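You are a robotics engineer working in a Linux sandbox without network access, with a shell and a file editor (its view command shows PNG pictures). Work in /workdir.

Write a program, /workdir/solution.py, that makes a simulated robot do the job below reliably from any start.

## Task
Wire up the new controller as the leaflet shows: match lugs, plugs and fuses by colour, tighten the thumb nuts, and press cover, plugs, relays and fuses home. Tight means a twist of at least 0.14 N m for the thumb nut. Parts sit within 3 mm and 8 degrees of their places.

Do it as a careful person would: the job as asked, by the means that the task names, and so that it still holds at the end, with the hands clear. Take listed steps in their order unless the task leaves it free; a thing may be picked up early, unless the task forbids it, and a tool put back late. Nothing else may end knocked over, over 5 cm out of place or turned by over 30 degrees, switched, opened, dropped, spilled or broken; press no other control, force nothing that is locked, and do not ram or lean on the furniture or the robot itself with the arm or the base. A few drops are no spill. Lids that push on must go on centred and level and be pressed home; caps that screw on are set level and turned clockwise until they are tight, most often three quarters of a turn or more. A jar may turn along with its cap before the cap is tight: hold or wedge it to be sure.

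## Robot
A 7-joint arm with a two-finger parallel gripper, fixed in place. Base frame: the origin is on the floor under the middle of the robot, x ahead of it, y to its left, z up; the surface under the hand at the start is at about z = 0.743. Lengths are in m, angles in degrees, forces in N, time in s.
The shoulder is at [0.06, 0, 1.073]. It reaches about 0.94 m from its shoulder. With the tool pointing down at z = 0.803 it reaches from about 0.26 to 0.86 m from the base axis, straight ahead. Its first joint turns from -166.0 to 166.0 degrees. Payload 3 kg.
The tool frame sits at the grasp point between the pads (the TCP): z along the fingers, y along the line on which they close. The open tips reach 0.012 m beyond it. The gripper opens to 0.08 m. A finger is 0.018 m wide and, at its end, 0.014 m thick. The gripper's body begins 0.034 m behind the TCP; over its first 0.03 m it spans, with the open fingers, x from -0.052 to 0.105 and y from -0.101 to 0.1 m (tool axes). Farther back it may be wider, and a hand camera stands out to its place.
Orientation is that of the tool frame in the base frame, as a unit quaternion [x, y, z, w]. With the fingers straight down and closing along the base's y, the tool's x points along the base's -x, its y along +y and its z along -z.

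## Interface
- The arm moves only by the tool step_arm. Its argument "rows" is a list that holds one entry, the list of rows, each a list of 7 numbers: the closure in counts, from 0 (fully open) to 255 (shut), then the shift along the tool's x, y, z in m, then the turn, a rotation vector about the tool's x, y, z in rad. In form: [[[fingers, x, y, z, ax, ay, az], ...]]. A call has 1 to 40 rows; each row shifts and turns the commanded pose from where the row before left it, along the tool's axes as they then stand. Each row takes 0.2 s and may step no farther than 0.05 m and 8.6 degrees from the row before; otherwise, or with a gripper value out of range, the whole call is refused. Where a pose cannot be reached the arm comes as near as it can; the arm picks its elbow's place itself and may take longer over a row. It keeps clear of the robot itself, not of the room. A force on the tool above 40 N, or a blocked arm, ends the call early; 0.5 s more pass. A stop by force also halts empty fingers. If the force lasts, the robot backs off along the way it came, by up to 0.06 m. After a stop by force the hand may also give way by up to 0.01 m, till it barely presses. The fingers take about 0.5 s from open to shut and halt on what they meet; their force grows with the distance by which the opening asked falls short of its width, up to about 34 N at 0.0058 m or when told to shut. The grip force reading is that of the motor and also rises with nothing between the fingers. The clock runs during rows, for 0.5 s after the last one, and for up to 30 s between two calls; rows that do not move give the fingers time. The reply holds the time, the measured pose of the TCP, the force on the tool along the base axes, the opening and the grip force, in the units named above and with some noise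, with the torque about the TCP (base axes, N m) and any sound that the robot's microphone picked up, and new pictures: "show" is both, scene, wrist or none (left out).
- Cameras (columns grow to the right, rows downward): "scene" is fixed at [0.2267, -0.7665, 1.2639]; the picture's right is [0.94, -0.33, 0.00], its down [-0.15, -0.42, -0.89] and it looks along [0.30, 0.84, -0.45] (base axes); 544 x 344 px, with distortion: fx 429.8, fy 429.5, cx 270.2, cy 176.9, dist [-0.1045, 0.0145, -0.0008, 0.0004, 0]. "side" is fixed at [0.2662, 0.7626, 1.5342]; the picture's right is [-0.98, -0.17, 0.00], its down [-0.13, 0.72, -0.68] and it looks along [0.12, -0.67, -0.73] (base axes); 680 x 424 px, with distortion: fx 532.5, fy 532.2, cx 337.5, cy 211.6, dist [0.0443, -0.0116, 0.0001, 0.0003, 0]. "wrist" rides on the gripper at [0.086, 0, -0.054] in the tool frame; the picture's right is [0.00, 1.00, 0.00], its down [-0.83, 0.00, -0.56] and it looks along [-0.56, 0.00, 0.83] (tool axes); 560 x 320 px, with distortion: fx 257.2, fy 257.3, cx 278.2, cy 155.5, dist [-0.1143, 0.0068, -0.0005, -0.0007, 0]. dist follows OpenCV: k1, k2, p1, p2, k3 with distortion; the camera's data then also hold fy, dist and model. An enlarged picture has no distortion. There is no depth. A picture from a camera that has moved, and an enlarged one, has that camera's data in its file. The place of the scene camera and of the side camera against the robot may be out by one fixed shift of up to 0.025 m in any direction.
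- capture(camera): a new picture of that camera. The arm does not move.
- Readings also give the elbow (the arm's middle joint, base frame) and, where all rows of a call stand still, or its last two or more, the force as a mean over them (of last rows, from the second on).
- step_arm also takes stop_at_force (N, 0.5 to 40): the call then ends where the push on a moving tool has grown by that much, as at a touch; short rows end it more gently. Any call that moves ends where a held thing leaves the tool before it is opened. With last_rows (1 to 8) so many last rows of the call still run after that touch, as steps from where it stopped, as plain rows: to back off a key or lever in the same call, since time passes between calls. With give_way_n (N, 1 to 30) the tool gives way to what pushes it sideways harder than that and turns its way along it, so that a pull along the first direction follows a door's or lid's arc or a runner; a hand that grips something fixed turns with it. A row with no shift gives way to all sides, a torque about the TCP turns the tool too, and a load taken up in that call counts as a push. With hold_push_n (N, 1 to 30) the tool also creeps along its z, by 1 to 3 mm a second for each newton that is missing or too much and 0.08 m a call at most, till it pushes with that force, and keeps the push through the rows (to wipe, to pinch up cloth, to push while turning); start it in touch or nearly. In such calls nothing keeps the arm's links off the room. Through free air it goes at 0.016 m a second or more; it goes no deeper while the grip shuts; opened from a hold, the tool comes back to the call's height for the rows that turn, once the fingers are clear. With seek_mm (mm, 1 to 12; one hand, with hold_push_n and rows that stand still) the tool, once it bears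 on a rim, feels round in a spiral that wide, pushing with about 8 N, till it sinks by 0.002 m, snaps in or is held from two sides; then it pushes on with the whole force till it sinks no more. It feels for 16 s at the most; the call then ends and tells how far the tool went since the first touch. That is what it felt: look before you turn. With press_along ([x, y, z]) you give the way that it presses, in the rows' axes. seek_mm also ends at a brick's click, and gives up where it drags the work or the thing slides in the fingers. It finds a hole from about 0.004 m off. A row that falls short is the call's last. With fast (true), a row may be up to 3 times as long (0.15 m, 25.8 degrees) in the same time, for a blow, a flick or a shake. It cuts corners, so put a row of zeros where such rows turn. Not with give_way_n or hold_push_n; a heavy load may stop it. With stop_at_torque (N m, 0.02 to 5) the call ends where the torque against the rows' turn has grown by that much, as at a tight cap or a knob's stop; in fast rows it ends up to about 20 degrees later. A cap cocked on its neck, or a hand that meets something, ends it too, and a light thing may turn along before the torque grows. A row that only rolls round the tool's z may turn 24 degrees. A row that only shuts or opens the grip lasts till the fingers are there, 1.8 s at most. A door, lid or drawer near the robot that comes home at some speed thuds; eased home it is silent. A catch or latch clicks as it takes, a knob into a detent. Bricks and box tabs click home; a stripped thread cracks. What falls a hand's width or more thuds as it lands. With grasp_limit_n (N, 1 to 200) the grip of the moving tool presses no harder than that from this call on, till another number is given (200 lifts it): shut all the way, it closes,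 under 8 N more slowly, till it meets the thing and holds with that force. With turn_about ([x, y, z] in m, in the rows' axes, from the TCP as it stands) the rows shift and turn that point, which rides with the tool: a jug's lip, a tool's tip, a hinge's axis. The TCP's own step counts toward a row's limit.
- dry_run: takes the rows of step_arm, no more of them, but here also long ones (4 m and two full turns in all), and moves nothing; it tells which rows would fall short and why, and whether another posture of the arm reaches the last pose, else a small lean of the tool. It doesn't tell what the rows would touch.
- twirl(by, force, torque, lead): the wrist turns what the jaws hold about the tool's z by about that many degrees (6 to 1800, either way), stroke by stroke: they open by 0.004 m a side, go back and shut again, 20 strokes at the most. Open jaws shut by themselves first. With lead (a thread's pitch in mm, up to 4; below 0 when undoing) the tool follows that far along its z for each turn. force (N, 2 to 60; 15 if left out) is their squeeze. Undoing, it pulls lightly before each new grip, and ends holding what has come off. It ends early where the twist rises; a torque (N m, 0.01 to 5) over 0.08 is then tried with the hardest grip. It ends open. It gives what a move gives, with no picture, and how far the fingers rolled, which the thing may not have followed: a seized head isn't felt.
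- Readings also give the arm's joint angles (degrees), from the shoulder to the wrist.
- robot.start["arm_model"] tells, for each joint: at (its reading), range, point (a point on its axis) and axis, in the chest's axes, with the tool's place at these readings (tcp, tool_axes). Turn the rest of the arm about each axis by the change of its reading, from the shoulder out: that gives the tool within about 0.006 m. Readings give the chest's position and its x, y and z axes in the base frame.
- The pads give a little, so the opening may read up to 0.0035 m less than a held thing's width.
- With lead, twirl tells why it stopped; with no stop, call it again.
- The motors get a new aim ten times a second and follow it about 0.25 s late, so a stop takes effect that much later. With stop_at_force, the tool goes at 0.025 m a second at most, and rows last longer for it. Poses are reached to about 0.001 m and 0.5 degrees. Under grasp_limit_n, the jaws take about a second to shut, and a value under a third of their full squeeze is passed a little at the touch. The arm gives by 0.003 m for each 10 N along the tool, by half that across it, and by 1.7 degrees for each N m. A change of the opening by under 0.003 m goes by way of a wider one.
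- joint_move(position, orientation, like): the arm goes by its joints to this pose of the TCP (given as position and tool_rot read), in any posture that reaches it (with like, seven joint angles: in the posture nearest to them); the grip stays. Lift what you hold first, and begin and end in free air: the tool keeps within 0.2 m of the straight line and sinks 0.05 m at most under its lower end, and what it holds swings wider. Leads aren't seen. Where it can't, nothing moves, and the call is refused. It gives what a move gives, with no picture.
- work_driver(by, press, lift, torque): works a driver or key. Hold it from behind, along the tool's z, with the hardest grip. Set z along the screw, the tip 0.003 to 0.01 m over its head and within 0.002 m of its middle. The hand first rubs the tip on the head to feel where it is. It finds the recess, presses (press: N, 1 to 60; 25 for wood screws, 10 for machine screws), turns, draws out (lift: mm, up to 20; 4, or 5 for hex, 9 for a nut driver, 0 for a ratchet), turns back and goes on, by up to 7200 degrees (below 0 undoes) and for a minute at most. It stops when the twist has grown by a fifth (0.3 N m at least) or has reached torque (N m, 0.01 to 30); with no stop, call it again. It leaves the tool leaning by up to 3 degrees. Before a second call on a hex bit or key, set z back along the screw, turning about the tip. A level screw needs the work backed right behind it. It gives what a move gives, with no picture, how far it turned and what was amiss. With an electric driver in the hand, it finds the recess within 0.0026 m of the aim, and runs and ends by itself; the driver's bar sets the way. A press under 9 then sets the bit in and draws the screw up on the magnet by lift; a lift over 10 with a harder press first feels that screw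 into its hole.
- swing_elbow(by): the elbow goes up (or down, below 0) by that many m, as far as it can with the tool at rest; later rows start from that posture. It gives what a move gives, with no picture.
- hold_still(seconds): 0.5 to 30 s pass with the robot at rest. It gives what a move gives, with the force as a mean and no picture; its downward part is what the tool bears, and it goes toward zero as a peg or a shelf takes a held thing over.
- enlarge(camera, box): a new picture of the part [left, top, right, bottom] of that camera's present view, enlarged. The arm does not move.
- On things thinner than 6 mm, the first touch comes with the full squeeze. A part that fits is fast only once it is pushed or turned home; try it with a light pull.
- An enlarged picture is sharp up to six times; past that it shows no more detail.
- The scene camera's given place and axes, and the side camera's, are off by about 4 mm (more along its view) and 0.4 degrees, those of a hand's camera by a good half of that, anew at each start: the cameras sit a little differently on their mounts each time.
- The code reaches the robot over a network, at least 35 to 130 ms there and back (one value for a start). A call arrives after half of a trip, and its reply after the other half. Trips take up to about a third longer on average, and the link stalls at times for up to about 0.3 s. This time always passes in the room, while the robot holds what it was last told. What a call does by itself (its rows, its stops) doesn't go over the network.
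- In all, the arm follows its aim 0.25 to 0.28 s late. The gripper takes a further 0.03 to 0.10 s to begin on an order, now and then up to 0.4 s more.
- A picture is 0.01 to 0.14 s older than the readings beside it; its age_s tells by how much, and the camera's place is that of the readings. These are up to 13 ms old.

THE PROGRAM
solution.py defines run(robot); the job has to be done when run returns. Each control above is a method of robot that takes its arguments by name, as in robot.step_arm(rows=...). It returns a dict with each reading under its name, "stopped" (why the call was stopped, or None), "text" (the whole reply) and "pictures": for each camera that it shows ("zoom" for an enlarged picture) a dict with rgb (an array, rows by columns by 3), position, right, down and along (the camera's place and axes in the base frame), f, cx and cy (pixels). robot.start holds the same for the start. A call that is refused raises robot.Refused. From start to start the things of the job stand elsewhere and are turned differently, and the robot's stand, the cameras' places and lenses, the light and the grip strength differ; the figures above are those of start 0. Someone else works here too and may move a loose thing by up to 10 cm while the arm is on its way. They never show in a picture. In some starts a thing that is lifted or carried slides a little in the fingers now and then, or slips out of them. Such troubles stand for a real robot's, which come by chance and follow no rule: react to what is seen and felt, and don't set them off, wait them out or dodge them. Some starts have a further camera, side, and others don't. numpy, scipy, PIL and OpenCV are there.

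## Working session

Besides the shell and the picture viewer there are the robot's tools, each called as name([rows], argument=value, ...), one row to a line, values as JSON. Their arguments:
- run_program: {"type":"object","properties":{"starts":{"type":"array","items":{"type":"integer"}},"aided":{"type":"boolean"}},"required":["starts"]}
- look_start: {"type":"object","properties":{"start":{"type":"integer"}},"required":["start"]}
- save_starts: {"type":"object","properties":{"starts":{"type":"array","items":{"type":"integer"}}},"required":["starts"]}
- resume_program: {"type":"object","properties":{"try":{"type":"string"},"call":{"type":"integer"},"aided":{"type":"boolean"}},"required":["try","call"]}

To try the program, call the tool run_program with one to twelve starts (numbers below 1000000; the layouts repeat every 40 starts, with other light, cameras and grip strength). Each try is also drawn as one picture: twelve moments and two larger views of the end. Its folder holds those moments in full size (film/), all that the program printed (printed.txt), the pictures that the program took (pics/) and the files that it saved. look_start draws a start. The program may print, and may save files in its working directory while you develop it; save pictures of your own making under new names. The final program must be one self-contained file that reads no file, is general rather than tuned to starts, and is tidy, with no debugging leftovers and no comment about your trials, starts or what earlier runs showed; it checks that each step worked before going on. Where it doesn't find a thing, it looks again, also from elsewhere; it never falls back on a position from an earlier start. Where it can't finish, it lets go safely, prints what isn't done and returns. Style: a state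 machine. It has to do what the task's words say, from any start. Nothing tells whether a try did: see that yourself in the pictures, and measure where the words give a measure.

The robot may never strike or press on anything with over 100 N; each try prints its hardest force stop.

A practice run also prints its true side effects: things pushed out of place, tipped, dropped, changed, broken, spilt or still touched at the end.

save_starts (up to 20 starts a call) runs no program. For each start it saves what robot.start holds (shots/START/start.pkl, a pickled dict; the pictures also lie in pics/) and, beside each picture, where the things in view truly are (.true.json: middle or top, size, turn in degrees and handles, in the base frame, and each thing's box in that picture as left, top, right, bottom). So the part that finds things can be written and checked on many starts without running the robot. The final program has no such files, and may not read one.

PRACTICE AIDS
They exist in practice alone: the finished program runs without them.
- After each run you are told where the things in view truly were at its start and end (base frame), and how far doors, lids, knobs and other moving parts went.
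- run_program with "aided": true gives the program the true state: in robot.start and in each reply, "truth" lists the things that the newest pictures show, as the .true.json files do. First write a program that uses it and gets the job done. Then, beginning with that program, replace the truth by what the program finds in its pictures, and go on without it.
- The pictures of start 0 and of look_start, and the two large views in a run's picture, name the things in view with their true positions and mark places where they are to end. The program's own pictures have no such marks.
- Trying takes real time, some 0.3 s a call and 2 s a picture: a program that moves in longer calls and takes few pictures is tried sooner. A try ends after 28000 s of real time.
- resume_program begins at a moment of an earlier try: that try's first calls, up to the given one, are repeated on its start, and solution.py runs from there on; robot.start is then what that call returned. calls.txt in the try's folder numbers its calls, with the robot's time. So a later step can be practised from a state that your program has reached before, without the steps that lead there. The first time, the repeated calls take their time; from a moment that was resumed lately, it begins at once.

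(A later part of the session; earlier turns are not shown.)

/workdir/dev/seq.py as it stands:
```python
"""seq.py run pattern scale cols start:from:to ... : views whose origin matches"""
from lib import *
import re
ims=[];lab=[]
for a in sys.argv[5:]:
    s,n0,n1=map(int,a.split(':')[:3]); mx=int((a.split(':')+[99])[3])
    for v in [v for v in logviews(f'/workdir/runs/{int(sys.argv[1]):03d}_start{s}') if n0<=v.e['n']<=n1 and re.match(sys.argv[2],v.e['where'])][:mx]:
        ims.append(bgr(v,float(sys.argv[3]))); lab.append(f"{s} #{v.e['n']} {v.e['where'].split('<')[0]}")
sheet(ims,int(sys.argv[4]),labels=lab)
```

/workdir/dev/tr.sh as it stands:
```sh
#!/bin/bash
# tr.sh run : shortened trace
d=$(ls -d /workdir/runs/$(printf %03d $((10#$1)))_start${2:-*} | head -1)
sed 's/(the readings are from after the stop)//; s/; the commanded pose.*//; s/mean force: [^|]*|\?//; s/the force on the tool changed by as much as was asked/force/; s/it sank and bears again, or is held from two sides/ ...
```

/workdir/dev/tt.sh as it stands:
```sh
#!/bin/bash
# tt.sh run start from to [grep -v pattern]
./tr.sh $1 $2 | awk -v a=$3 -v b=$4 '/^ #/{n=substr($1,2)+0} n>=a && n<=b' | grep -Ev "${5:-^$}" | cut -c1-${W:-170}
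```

View /tmp/m.png

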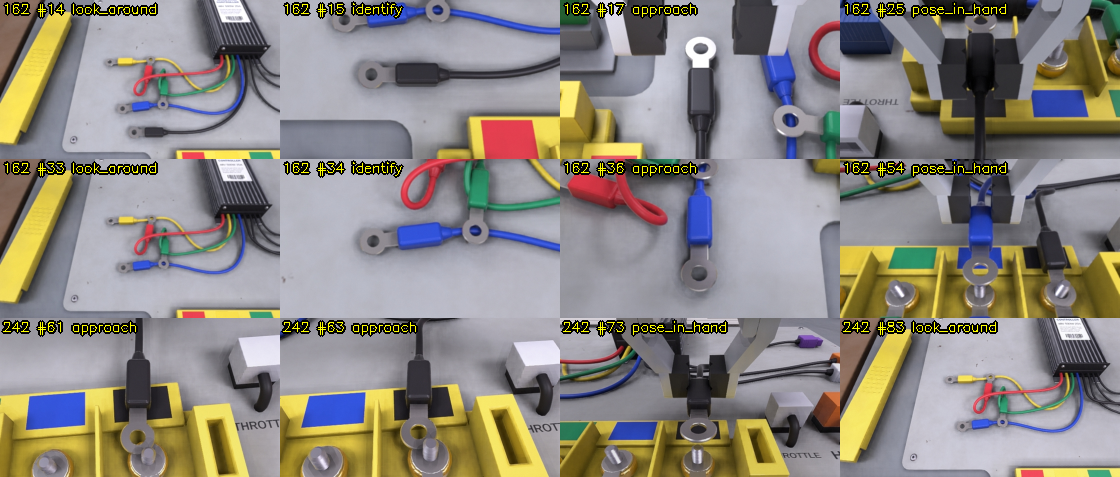

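```bash
cd /workdir/dev && W=150 ./tt.sh 39 162 36 54 'fit|view' | head -24; W=200 ./tt.sh 39 242 180 212 'view' | head -50; grep -E "#(76|200|203|204|206) " ../runs/039_start242/trace.txt | cut -c80-420; python seq.py 39 'identify|views_from|approach|pose_in' 0.5 4 242:128:200:16
```

```text
== pick_up blue lug (after call 36, cpu 8)
 #37 t74 settle<reach_down p[100. 139. 30.3] y-82 l1 d[-0.1 -0.3 0.5] F[-0.3 0.4 0. ] w21.1/0 
 #38 t75 touch<reach_down p[100.3 140.2 22.9] y-82 l1 d[0. 0. 0.] F[-0.4 -1.6 6.1] w21.3/0 stop 6: the force on the tool passed its limit at 40 N 
 #39 t76 reach_down<pick_up p[99.9 140.2 23.2] y-82 l1 d[-0.4 0. -0.3] F[0.6 0.2 1. ] w20.9/0 
 #40 t77 reach_down<pick_up p[99.7 141.1 29.9] y-82 l1 d[-0.6 0.9 0.2] F[0.7 -0.1 -0.2] w20.9/0 
 #41 t78 settle<reach_down p[100.4 139.8 29.8] y-82 l1 d[-1.3 0.3 0.1] F[-0.2 0.4 -0.6] w20.9/0 
 #42 t78 settle<reach_down p[101.1 139.8 29.6] y-82 l2 d[-0.5 0.3 -0.1] F[1.1 -0.1 0. ] w20.9/0 
 #43 t80 touch<reach_down p[102.7 139.5 23.3] y-82 l2 d[0. 0. 0.] F[-0.3 -0.6 1.2] w20.9/0 stop 6: force
 #44 t81 reach_down<pick_up p[101.7 138.8 23.7] y-82 l2 d[-1. -0.7 -0.2] F[-0.8 -0. 0.7] w20.9/0 
 #45 t82 reach_down<pick_up p[101.6 139. 30.2] y-82 l2 d[-1. -0.5 0.5] F[-0.5 0.4 0.2] w20.9/0 
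 #46 t83 settle<reach_down p[97.9 138.5 29.8] y-82 l1 d[-0.6 -0.6 0.1] F[0.1 -0.1 0.2] w20.9/0 
 #47 t84 touch<reach_down p[97.7 138.5 17.6] y-82 l1 d[-0.8 -0.7 0.6] F[0.6 0.2 1.2] w21.0/1 
 #48 t86 grasp<pick_up p[97.9 138.4 17.9] y-82 l1 d[-0.6 -0.8 0.9] F[0.3 0.1 1.1] w11.5/9 
 #49 t87 grasp<pick_up p[97.7 137.7 18. ] y-82 l1 d[-0.7 -1.5 1. ] F[0.3 0. 0.6] w11.2/14 
 #50 t88 grasp<pick_up p[97.5 137.8 17.9] y-82 l1 d[-1. -1.4 0.9] F[0.2 -0.1 0.8] w10.6/31 
 #51 t90 touch<pick_up p[70.9 140. 19. ] y-82 l1 d[0.4 -0.6 0. ] F[1.3 -1. 0.4] w10.6/31 
 #52 t91 pick_up p[70.5 140.1 46.4] y-82 l1 d[-0. -0.4 0.4] F[1.1 -2. 0. ] w10.6/31 
 #53 t100 travel<carry p[36.4 -42.5 50.6] y-0 l0 d[-0.7 -0.5 -0.1] F[-0.1 0.1 -0.4] w10.6/31 
== put_in blue lug (after call 54, cpu 9)
 fit any_pose_in q0.71 at[54.3 5.6 9.8] x[-0.96 -0.1 0.27] z[0.28 -0.13 0.95]
 fit any_pose_in q0.71 at[54.3 5.6 9.8] x[-0.96 -0.1 0.27] z[0.28 -0.13 0.95]
 fit pose_by_ring q0.71 at[54.3 5.6 9.8] moved[0.2 -0. -0.3 -0.8 0.2 -0.1]
 fit pose_by_ring q0.70 at[54.3 5.6 9.8] moved[-0.1 -0. -0.3 -3.6 0.7 0.7]
 fit pose_by_ring q0.71 at[54.3 5.6 9.8] moved[-0.1 -0. -0.1 -0.4 0.6 -0.1]
 fit pose_by_ring q0.71 at[54.3 5.6 9.8] moved[0.2 -0.3 -0. 0.6 0.7 -1.3]
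 fit pose_by_ring q0.70 at[54.3 5.6 9.8] moved[-0.1 -0.2 -0.3 2. 1. -1.3]
 fit pose_by_ring q0.71 at[54.3 5.6 9.8] x[-0.96 -0.1 0.27] z[0.28 -0.13 0.95]
 fit any_pose_in q0.71 at[54.3 5.6 9.8] x[-0.96 -0.1 0.27] z[0.28 -0.13 0.95]
== plan green lug (after call 183, cpu 47)
 route cost 7.6 w11/22 y4 l6 m51 -> seat y-0 l-10 m27 coil -6
== approach green lug (after call 183, cpu 47)
 #184 t342 travel<unwind p[116.7 -35.4 195.8] y1 l0 d[-1. 1.2 -0.5] F[-0.1 0.3 0.2] w60.1/0 
 #185 t346 unwind<approach p[117.1 -36.8 226.3] y1 l0 d[0. 0. 0.] F[-1.1 -0.3 0.4] w60.1/0 
 #186 t348 travel<approach p[67.3 7.5 65.8] y4 l6 d[0.8 1.1 -1.8] F[-0.6 -0. -0.1] w21.8/0 
 fit approach q0.73 at[53.6 5.6 11.3] moved[-0.6 -0.1 1.5 1.9 1. -0.3]
 fit approach q0.63 at[54.4 5.7 10. ] moved[0.7 0.1 -1.3 0.8 -0.9 -0.1]
== pick_up green lug (after call 187, cpu 47)
 #188 t350 settle<reach_down p[66.4 7.8 39.8] y4 l6 d[-0.3 1.3 0.5] F[0. -1.1 0.1] w21.8/0 
 #189 t350 settle<reach_down p[67.6 6.9 39.5] y4 l6 d[0.9 0.4 0.2] F[0.1 -0.8 0.5] w21.8/0 
 #190 t351 settle<reach_down p[66.9 6.2 39.8] y4 l6 d[0.2 -0.2 0.5] F[-0.3 -0.1 -0.2] w21.8/0 
 #191 t354 touch<reach_down p[67. 6.2 17.1] y4 l6 d[0.4 -0.2 -0.7] F[0.1 -0.8 0.8] w21.8/0 
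 #192 t359 grasp<pick_up p[67. 6.2 17. ] y4 l6 d[0.4 -0.2 -0.8] F[0.1 0. 0. ] w14.3/8 
 #193 t361 grasp<pick_up p[67. 6.2 17. ] y4 l6 d[0.4 -0.2 -0.8] F[0.3 -0.1 -0.3] w13.8/14 
 #194 t362 grasp<pick_up p[67.1 6.1 17. ] y4 l6 d[0.4 -0.3 -0.8] F[0.4 0. 0.1] w12.6/33 
 #195 t363 pick_up p[65.7 6.2 45.7] y4 l6 d[-0.9 -0.2 -0.3] F[0.9 -0.1 -0.4] w12.6/32 
 #196 t365 travel<carry p[36.3 -0.3 47.7] y0 l10 d[-0.5 -0.3 -0.2] F[0.6 -0.1 0.3] w12.6/32 
 fit pose_in_hand q0.50 at[36.9 0.1 50. ] x[-0.83 0.03 0.55] z[0.55 0.02 0.83]
== put_in green lug (after call 197, cpu 48)
 #198 t367 settle<install p[36.7 0.2 39.7] y-1 l9 d[-0.5 -0. -1.2] F[0.8 -0.6 0.6] w3.3/32 
 #199 t368 settle<install p[36.6 0.1 40.8] y-1 l9 d[-0.6 -0.1 -0. ] F[-0. 0.6 -0.2] w3.6/32 
 #200 t374 press<seek p[38.2 1.9 37.9] y-3 l9 d[0. 0. 0.] F[-0.2 -0.1 5.2] w3.2/32 went: [-0.0005, 0.0022, 0.0004] | stop 8: the force on the tool passed its limit at 40 N 
 #201 t376 press<seek p[37.7 2.5 37.2] y-3 l9 d[0. 0. 0.] F[-0.2 -0.6 0.7] w3.3/32 stop 1: the force on the tool passed its limit at 40 N 
green lug: the ring does not go over the stud
== recover green lug (after call 201, cpu 48)
 #202 t377 touch<let_go_safely p[37. 2.7 37.7] y-2 l9 d[0. 0. 0.] F[-1. -0.1 -0.4] w3.3/32 stop 1: the force on the tool passed its limit at 40 N 
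 #203 t379 let_go<let_go_safely p[36.7 2.5 37.4] y-3 l9 d[0. 0. 0.] F[-4.8 -0.4 11.3] w7.8/0 stop 1: the force on the tool passed its limit at 40 N 
 #204 t380 let_go<let_go_safely p[36.7 2.6 37.4] y-2 l9 d[0. 0. 0.] F[-43.5 -5.3 87.3] w7.8/0 stop 1: the force on the tool passed its limit at 40 N 
 #205 t382 touch<let_go p[36.5 2.4 37.7] y-3 l8 d[0. 0. 0.] F[1.6 0. 0.4] w4.5/2 stop 1: force
 #206 t383 let_go<let_go_safely p[36. 2.8 36.6] y-3 l8 d[0. 0. 0.] F[-11.8 -2.1 24.8] w4.5/3 stop 1: the force on the tool passed its limit at 40 N 
 #207 t385 let_go<let_go_safely p[36. 2.9 36.5] y-3 l8 d[-0.1 0.1 -0.1] F[-0.1 -0.4 3.5] w4.6/3 
 #208 t386 touch<let_go p[35.9 2.7 39.1] y-3 l8 d[-0.1 -0.2 -0.5] F[1.3 0.4 -1.2] w4.5/2 
 #209 t387 let_go<let_go_safely p[36.1 2.5 39.6] y-3 l8 d[0.1 -0.4 -0. ] F[0.8 0. 0.1] w11.6/0 
 #210 t389 let_go<let_go_safely p[35.2 2. 67.4] y-3 l8 d[-0.8 -0.9 -2.2] F[-0.5 0.4 -0.2] w11.6/0 
 #211 t391 let_go_safely<recover p[35.3 2.2 69. ] y-3 l8 d[-0.8 -0.7 -0.6] F[-0.1 -0.1 -0.2] w11.6/0 
 #212 t393 let_go_safely<recover p[35.3 2.2 68.9] y-3 l8 d[-0.8 -0.7 -0.7] F[0. 0. -0.] w60.0/0 
== check green lug (after call 212, cpu 48)
 w11.2/32 mean force: [0.76, 0.25, 3.43] | the tool went since the first touch: [-0.0006, -0.0011, -0.0002] | stopped in row 8: the force on the tool passed its limit at 40 N (the readings are from after the stop); the commanded pose is now the measured one
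3.2/32 mean force: [-0.11, -0.23, 5.21] | the tool went since the first touch: [-0.0005, 0.0022, 0.0004] | stopped in row 8: the force on the tool passed its limit at 40 N (the readings are from after the stop); the commanded pose is now the measured one
.4 11.3] w7.8/0 mean force: [-3.12, -3.68, 11.28] | stopped in row 1: the force on the tool passed its limit at 40 N (the readings are from after the stop); the commanded pose is now the measured one
-5.3  87.3] w7.8/0 mean force: [-27.06, -34.52, 87.33] | stopped in row 1: the force on the tool passed its limit at 40 N (the readings are from after the stop); the commanded pose is now the measured one
-2.1  24.8] w4.5/3 mean force: [-6.89, -9.81, 24.77] | stopped in row 1: the force on the tool passed its limit at 40 N (the readings are from after the stop); the commanded pose is now the measured one
```

View /tmp/m.png

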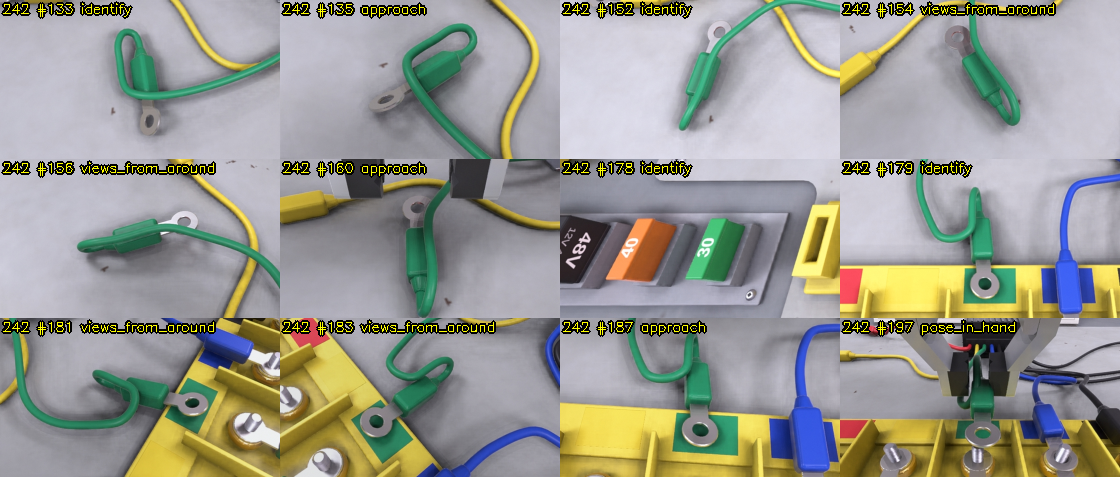

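```bash
cd /workdir; wc -l src/*.py; cat src/00_head.py src/30_arm.py
```

```text
    16 src/00_head.py
   196 src/10_geom.py
    83 src/15_model.py
    37 src/16_parts.py
   177 src/20_view.py
    88 src/25_colour.py
   163 src/27_search.py
   309 src/30_arm.py
    78 src/40_site.py
   123 src/42_terrain.py
   171 src/45_plan.py
   611 src/50_kinds.py
   370 src/60_job.py
  2422 total
"""Wires up the controller: lugs, thumb nuts, cover, plugs, relays and fuses.

Lengths are in millimetres and angles in degrees; metres appear only where the
robot is called. Poses are 4 x 4 matrices. The board frame has its origin on the
board under the middle stud, x towards the controller and y towards the red stud.
"""
import collections
import contextlib
import itertools
import re

import cv2
import numpy as np
from scipy.ndimage import percentile_filter
from scipy.spatial import ConvexHull
from scipy.spatial.transform import Rotation
# --------------------------------------------------------------------------- the arm

class Setback(Exception):
    """A step did not work out; the state machine decides what follows."""


def hand_pose(position, yaw, lean=0.0):
    """Fingers down, the camera on the side opposite to the heading `yaw`; a lean lifts the camera."""
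    return shift(position) @ turn(Z, yaw) @ turn(Y, lean) @ DOWN


def lifted(pose, by):
    return shift(0, 0, by) @ pose


def at_least(pose, height):
    return lifted(pose, max(0.0, height - pose[2, 3]))


def trespass(pose):
    """How far the hand, at a pose in the base frame, reaches into the room that the robot keeps around itself."""
    points = apply(pose, BODY_POINTS)
    return float(np.minimum(185 - points[:, 0], 190 - np.abs(points[:, 1])).max())


class Linkage:
    """The arm's joints, to tell beforehand how comfortably a pose is reached."""

    def __init__(self, start):
        model = start["arm_model"]
        axes, tool = np.array(start["chest axes"]), np.array(model["tool_axes"])
        chest = frame(1000 * np.array(start["chest position"]), axes[0], axes[2])
        self.points = apply(chest, 1000 * np.array(model["point"]))
        self.axes = unit(np.array(model["axis"]) @ chest[:3, :3].T)
        self.tool = chest @ frame(1000 * np.array(model["tcp"]), tool[0], tool[2])
        self.rest, self.limits = np.array(model["at"]), np.array(model["range"], float)
        self.limits[3, 1] += 20  # Close to its base, the arm swings its elbow out instead of folding further.

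    def forward(self, joints):
        turns = Rotation.from_rotvec(self.axes * np.radians(joints - self.rest)[:, None]).as_matrix()
        rotation, offset, points, axes = np.eye(3), np.zeros(3), [], []
        for point, axis, step in zip(self.points, self.axes, turns):
            points.append(rotation @ point + offset)
            axes.append(rotation @ axis)
            rotation = rotation @ step
            offset = points[-1] - rotation @ point
        tip = rotation @ self.tool[:3, 3] + offset
        return tip, rotation @ self.tool[:3, :3], np.hstack([np.cross(axes, tip - points) / 300, axes]).T

    def margin(self, pose, roll):
        """Degrees left to the nearest joint limit at this pose in the base frame; below 0 if out of reach."""
        joints = np.array([heading(pose[:3, 3]), 25.0, 0.0, 115.0, 0.0, 45.0, -roll])
        for _ in range(25):
            tip, rotation, slope = self.forward(joints)
            room = np.minimum(joints - self.limits[:, 0], self.limits[:, 1] - joints)
            error = np.r_[(pose[:3, 3] - tip) / 300, Rotation.from_matrix(pose[:3, :3] @ rotation.T).as_rotvec()]
            if norm(error) < 0.002:
                return float(min(*room, joints[3] - 24, 80 - abs(joints[4]), 60 - abs(joints[2]), 5 - trespass(pose) / 2))
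            freedom = np.array([1, 1, 0.3, 1, 1, np.clip(room[5] / 30, 0.1, 1), 1])
            slope = slope * freedom
            step = np.degrees(freedom * (slope.T @ np.linalg.solve(slope @ slope.T + 1e-3 * np.eye(6), error)))
            joints += step * min(1.0, 20 / np.abs(step).max())
        return -90.0


class Arm:
    """Moves the hand and takes its pictures, in the board frame."""

    TRAVEL_HEIGHT = 95.0
    ROW_UNITS = np.repeat([0.001, np.pi / 180], 3)

    def __init__(self, robot):
        self.robot = robot
        self.mount = Mount()
        self.linkage = Linkage(robot.start)
        self.reply = robot.start
        self.opening = 80.0
        self.scenery, self.pops, self.has_snapped = [], [], False
        self.base_aim = self.base_pose
        self.lens = robot.start["pictures"]["wrist"]
        self.camera_offsets = [self.camera_offset(View(self.lens, self.mount))]

    # ---- readings

    @property
    def base_pose(self):
        pose = shift(1000 * np.array(self.reply["position"]))
        pose[:3, :3] = Rotation.from_quat(self.reply["tool_rot"]).as_matrix()
        return pose

    @property
    def pose(self):
        return self.mount.to_work @ self.base_pose

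    @property
    def aim(self):
        return self.mount.to_work @ self.base_aim

    @property
    def width(self):
        return 1000 * self.reply["width"]

    @property
    def force(self):
        return self.mount.to_work[:3, :3] @ self.reply.get("mean force", self.reply["wrist_force"])

    @property
    def roll(self):
        """The last joint's angle; it grows as the hand turns clockwise."""
        return self.reply["joint angles"][6]

    def bearing(self, point):
        """The heading from the robot to the point."""
        return heading(np.asarray(point)[:2] - self.mount.to_work[:2, 3])

    def attitude(self, pose):
        """The pose's lean, as a rotation vector, and its yaw, counted the way that the wrist can go."""
        lean = unit(np.cross(-Z, pose[:3, 2])) * angle_between(-Z, pose[:3, 2])
        middle = self.bearing(pose[:3, 3]) - self.linkage.limits[6].mean()
        return lean, middle + wrap(heading(-(turn(lean, -1) @ pose)[:3, 0]) - middle)

    def margin(self, pose):
        roll = self.attitude(pose)[1] - self.bearing(pose[:3, 3])
        return self.linkage.margin(inverse(self.mount.to_work) @ pose, roll)

    def cramp(self, pose):
        """By how much the hand at this pose is too close to the robot to turn freely."""
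        pose = inverse(self.mount.to_work) @ pose
        return max(0.0, 1.3 * trespass(pose), 350 - norm(apply(pose, -210 * Z) - self.linkage.points[1]))

    def clear_of_robot(self, pose):
        return shift(self.cramp(pose) * apply(turn(Z, self.bearing(pose[:3, 3])), X)) @ pose

    # ---- moves

    def take_reply(self, reply, aim=None):
        """Notes the readings and the sounds. Tells whether the call ran to its end."""
        self.reply = reply
        is_whole = not (reply["stopped"] or any(name.startswith("out of reach") for name in reply))
        self.base_aim = inverse(self.mount.to_work) @ aim if is_whole and aim is not None else self.base_pose
        for sound in re.findall("snap|pop", str(reply.get("heard"))):
            self.has_snapped = sound == "snap"
            self.pops += [self.pose[:3, 3]] * (sound == "pop")
        return is_whole

    def follow(self, *poses, step=48.0, sweep=8.4, opening=None, **options):
        """Goes through the poses in straight lines. Gives the reason if the robot stopped early."""
        if opening is not None:
            self.opening = float(np.clip(opening, 0, 80))
        closure = round(255 * (1 - self.opening / 80))
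        path, rows = [self.aim], []
        for begin, end in zip((self.aim, *poses), poses):
            distance, angle = gap(begin, end)
            count = int(np.ceil(max(distance / step, angle / sweep, 1)))
            for i in range(count):
                change = untwist(inverse(path[-1]) @ blend(begin, end, (i + 1) / count))
                row = np.round(change * self.ROW_UNITS, 4)
                rows.append([closure, *row.tolist()])
                path.append(path[-1] @ twist(row / self.ROW_UNITS))
        drifts = "hold_push_n" in options or "give_way_n" in options
        for first in range(0, len(rows), 40):
            part = rows[first:first + 40]
            if not self.take_reply(self.robot.step_arm(rows=[part], **options), None if drifts else path[first + len(part)]):
                break
        return self.reply["stopped"]

    def move(self, *poses, **options):
        stopped = self.follow(*poses, **options)
        if stopped:
            raise Setback(stopped)

    def stay(self, rows=1, **options):
        return self.follow(*[self.aim] * rows, **options)

    def touch(self, target, force, step=2.5):
        """Goes slowly towards the target. Tells whether it met something on the way."""
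        return bool(self.follow(target, step=step, stop_at_force=force))

    def grasp(self):
        """Shuts the fingers softly, so that they meet the thing without a jolt, and then ever harder."""
        for limit in (7, 16, 200):
            self.stay(opening=0, grasp_limit_n=limit)

    def let_go(self, slack, way_out=Z):
        """Opens the fingers and lifts them. Where they have no room to open, they shut lightly and slide along the way out."""
        width = self.width
        for _ in range(4):
            self.stay(opening=width + slack)
            if self.opening - self.width < 1.2:
                break
            self.stay(opening=0, grasp_limit_n=2)
            self.touch(shift(3 * way_out) @ self.aim, 15)
        self.move(lifted(self.aim, 30), step=10)

    def travel(self, target, height=TRAVEL_HEIGHT, **options):
        """Goes up, across and down to the target. The wrist turns well away from the robot, the way that its range allows."""
        begin, end = at_least(self.aim, height), at_least(target, height)
        (lean0, yaw0), (lean1, yaw1) = self.attitude(begin), self.attitude(end)
        yaw0 += 360 * round((self.bearing(begin[:3, 3]) - self.roll - yaw0) / 360)
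        count = int(np.ceil(max(gap(begin, end)[0] / (0.98 * options.get("step", 48.0)), 1,
                                np.hypot(yaw1 - yaw0, norm(lean1 - lean0)) / (0.9 * options.get("sweep", 8.4)))))
        way = [placed(turn(lean0 + s * (lean1 - lean0), 1) @ hand_pose(0 * Z, yaw0 + s * (yaw1 - yaw0)),
                      begin[:3, 3] + s * (end[:3, 3] - begin[:3, 3])) for s in np.linspace(0, 1, count + 1)]
        way = [self.aim, begin, *map(self.clear_of_robot, way * (count > 2)), end, target]
        self.move(*[pose for last, pose in zip(way, way[1:]) if max(gap(last, pose)) > 1], target, **options)
        if not self.is_at(target):
            self.base_aim = self.base_pose
            self.move(target, target)
        if not self.is_at(target):
            self.base_aim = self.base_pose
            raise Setback("the arm fell short of its goal")

    def is_at(self, target):
        distance, angle = gap(self.pose, target)
        return distance < 5 and angle < 2.5

    def unwind(self, point):
        """Turns the shoulder back, high over the bench, if it has twisted into a posture with less room."""
        joints = np.array([heading(apply(inverse(self.mount.to_work), point)), 0.0, 0.0, 135.0, 0.0, 45.0, 0.0])
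        tip, rotation, _ = self.linkage.forward(joints)
        for _ in range(2):
            if abs(self.reply["joint angles"][2]) < 50:
                return
            self.travel(lifted(self.mount.to_work @ frame(tip, rotation[:, 0], rotation[:, 2]), -30))
            with contextlib.suppress(self.robot.Refused):
                self.take_reply(self.robot.joint_move(position=(tip / 1000).tolist(), like=joints.tolist(),
                                                      orientation=Rotation.from_matrix(rotation).as_quat().tolist()))

    def settle(self, target, step=8):
        """Goes to the target, then takes out most of what is left between it and the measured pose."""
        self.move(target, step=step)
        for _ in range(2):
            distance, angle = gap(self.pose, target)
            if distance < 0.9 and angle < 0.8:
                return
            self.base_aim = blend(self.base_aim, self.base_pose, 0.9 if distance > 2 else 0.6)
            self.move(target)

    def press(self, direction, force, **options):
        self.stay(8, hold_push_n=force, press_along=np.round(direction @ self.aim[:3, :3], 4).tolist(), **options)

    def seek(self, direction, force):
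        """Presses along the direction, feeling round for the way in."""
        self.press(direction, force, seek_mm=3)

    def is_held_back(self, direction):
        """Eases off and pulls very lightly along the direction. Tells whether what the fingers hold resists."""
        begin, push, way = self.pose, self.force @ direction, 0.0
        for _ in range(14):
            self.follow(*[shift((0.4 + 0.14 * max(push, 0)) * direction) @ self.aim] * 4)
            push, way = self.force @ direction, (self.pose - begin)[:3, 3] @ direction
            if push < -2.5 or way > 1.5:
                break
        self.base_aim = self.base_pose
        return push < -2.5 and way < 1.5

    def roll_to(self, roll, **options):
        """Turns the hand quickly about its own axis. Gives the reason if the robot stopped early."""
        by = roll - self.roll
        steps = np.linspace(0, by, int(abs(by) / 23.5) + 2)[1:]
        return self.follow(*[self.aim @ turn(Z, angle) for angle in steps], sweep=23.9, **options)

    # ---- pictures

    def camera_offset(self, view):
        """How far the hand's place by the picture's data lies from its place by the last reading."""
        return (view.given @ inverse(CAMERA) - self.base_pose)[:3, 3]

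    def viewpoint(self, point, yaw, lean, distance):
        """The hand's pose from which the camera sees the point, clear of the fingers."""
        pose = hand_pose(0 * Z, yaw, lean)
        return placed(pose, point - apply(pose @ CAMERA, distance * unit([0, -0.15, 1])))

    def outlook(self, point, yaw, lean, distance):
        """The viewpoint within reach, and clear of the leaflet's stand, that is most like the one asked for."""
        turned = wrap(self.bearing(point) - yaw)
        for less, share in sorted(itertools.product((0, 13, 26, 40, 55, -15, -30), (0, 0.3, 0.6, 1)),
                                  key=lambda change: abs(change[0]) + 45 * change[1]):
            pose = self.viewpoint(point, yaw + share * turned, lean - less, distance)
            has_room = LEAFLET.depth(pose[:3, 3] + circle(110, 35, 8)).min() > 0 and self.cramp(pose) < 40
            if has_room and self.margin(at_least(pose, self.TRAVEL_HEIGHT)) > 3:
                return pose
        raise Setback("no view of the place is within reach")

    def look(self, point, field, exact=True):
        """An enlarged picture, about `field` wide at the point. An exact one is taken with the arm at rest."""
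        local = apply(inverse(self.pose @ CAMERA), point)
        flat = local[:2] / max(local[2], 1.0)
        k1 = 0.0 if self.lens.get("dist") is None else self.lens["dist"][0]
        middle = self.lens["f"] * flat * (1 + k1 * min(flat @ flat, 1.5)) + (self.lens["cx"], self.lens["cy"])
        size = np.array(self.lens["rgb"].shape[1::-1])
        half = size / 2 * np.clip(self.lens["f"] * field / norm(local) / size[0], 1 / 6, 1)
        middle = np.clip(middle, half, size - half)
        cut = np.rint(np.r_[middle - half, middle + half]).astype(int).tolist()
        restless = False
        for _ in range(3):
            if exact and restless:
                self.stay()
            picture = self.robot.enlarge(camera="wrist", box=cut)["pictures"]["zoom"]
            view = View(picture, self.mount, hand_shapes(self.pose, self.width) + self.scenery)
            offset = self.camera_offset(view)
            usual = np.median(self.camera_offsets, axis=0)
            self.camera_offsets.append(offset)
            restless = norm(offset - usual) > 0.6
            if not (exact and restless):
                break
        view.given[:3, 3] -= usual if restless else (usual + offset) / 2
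        view.hand = self.pose
        return view
```

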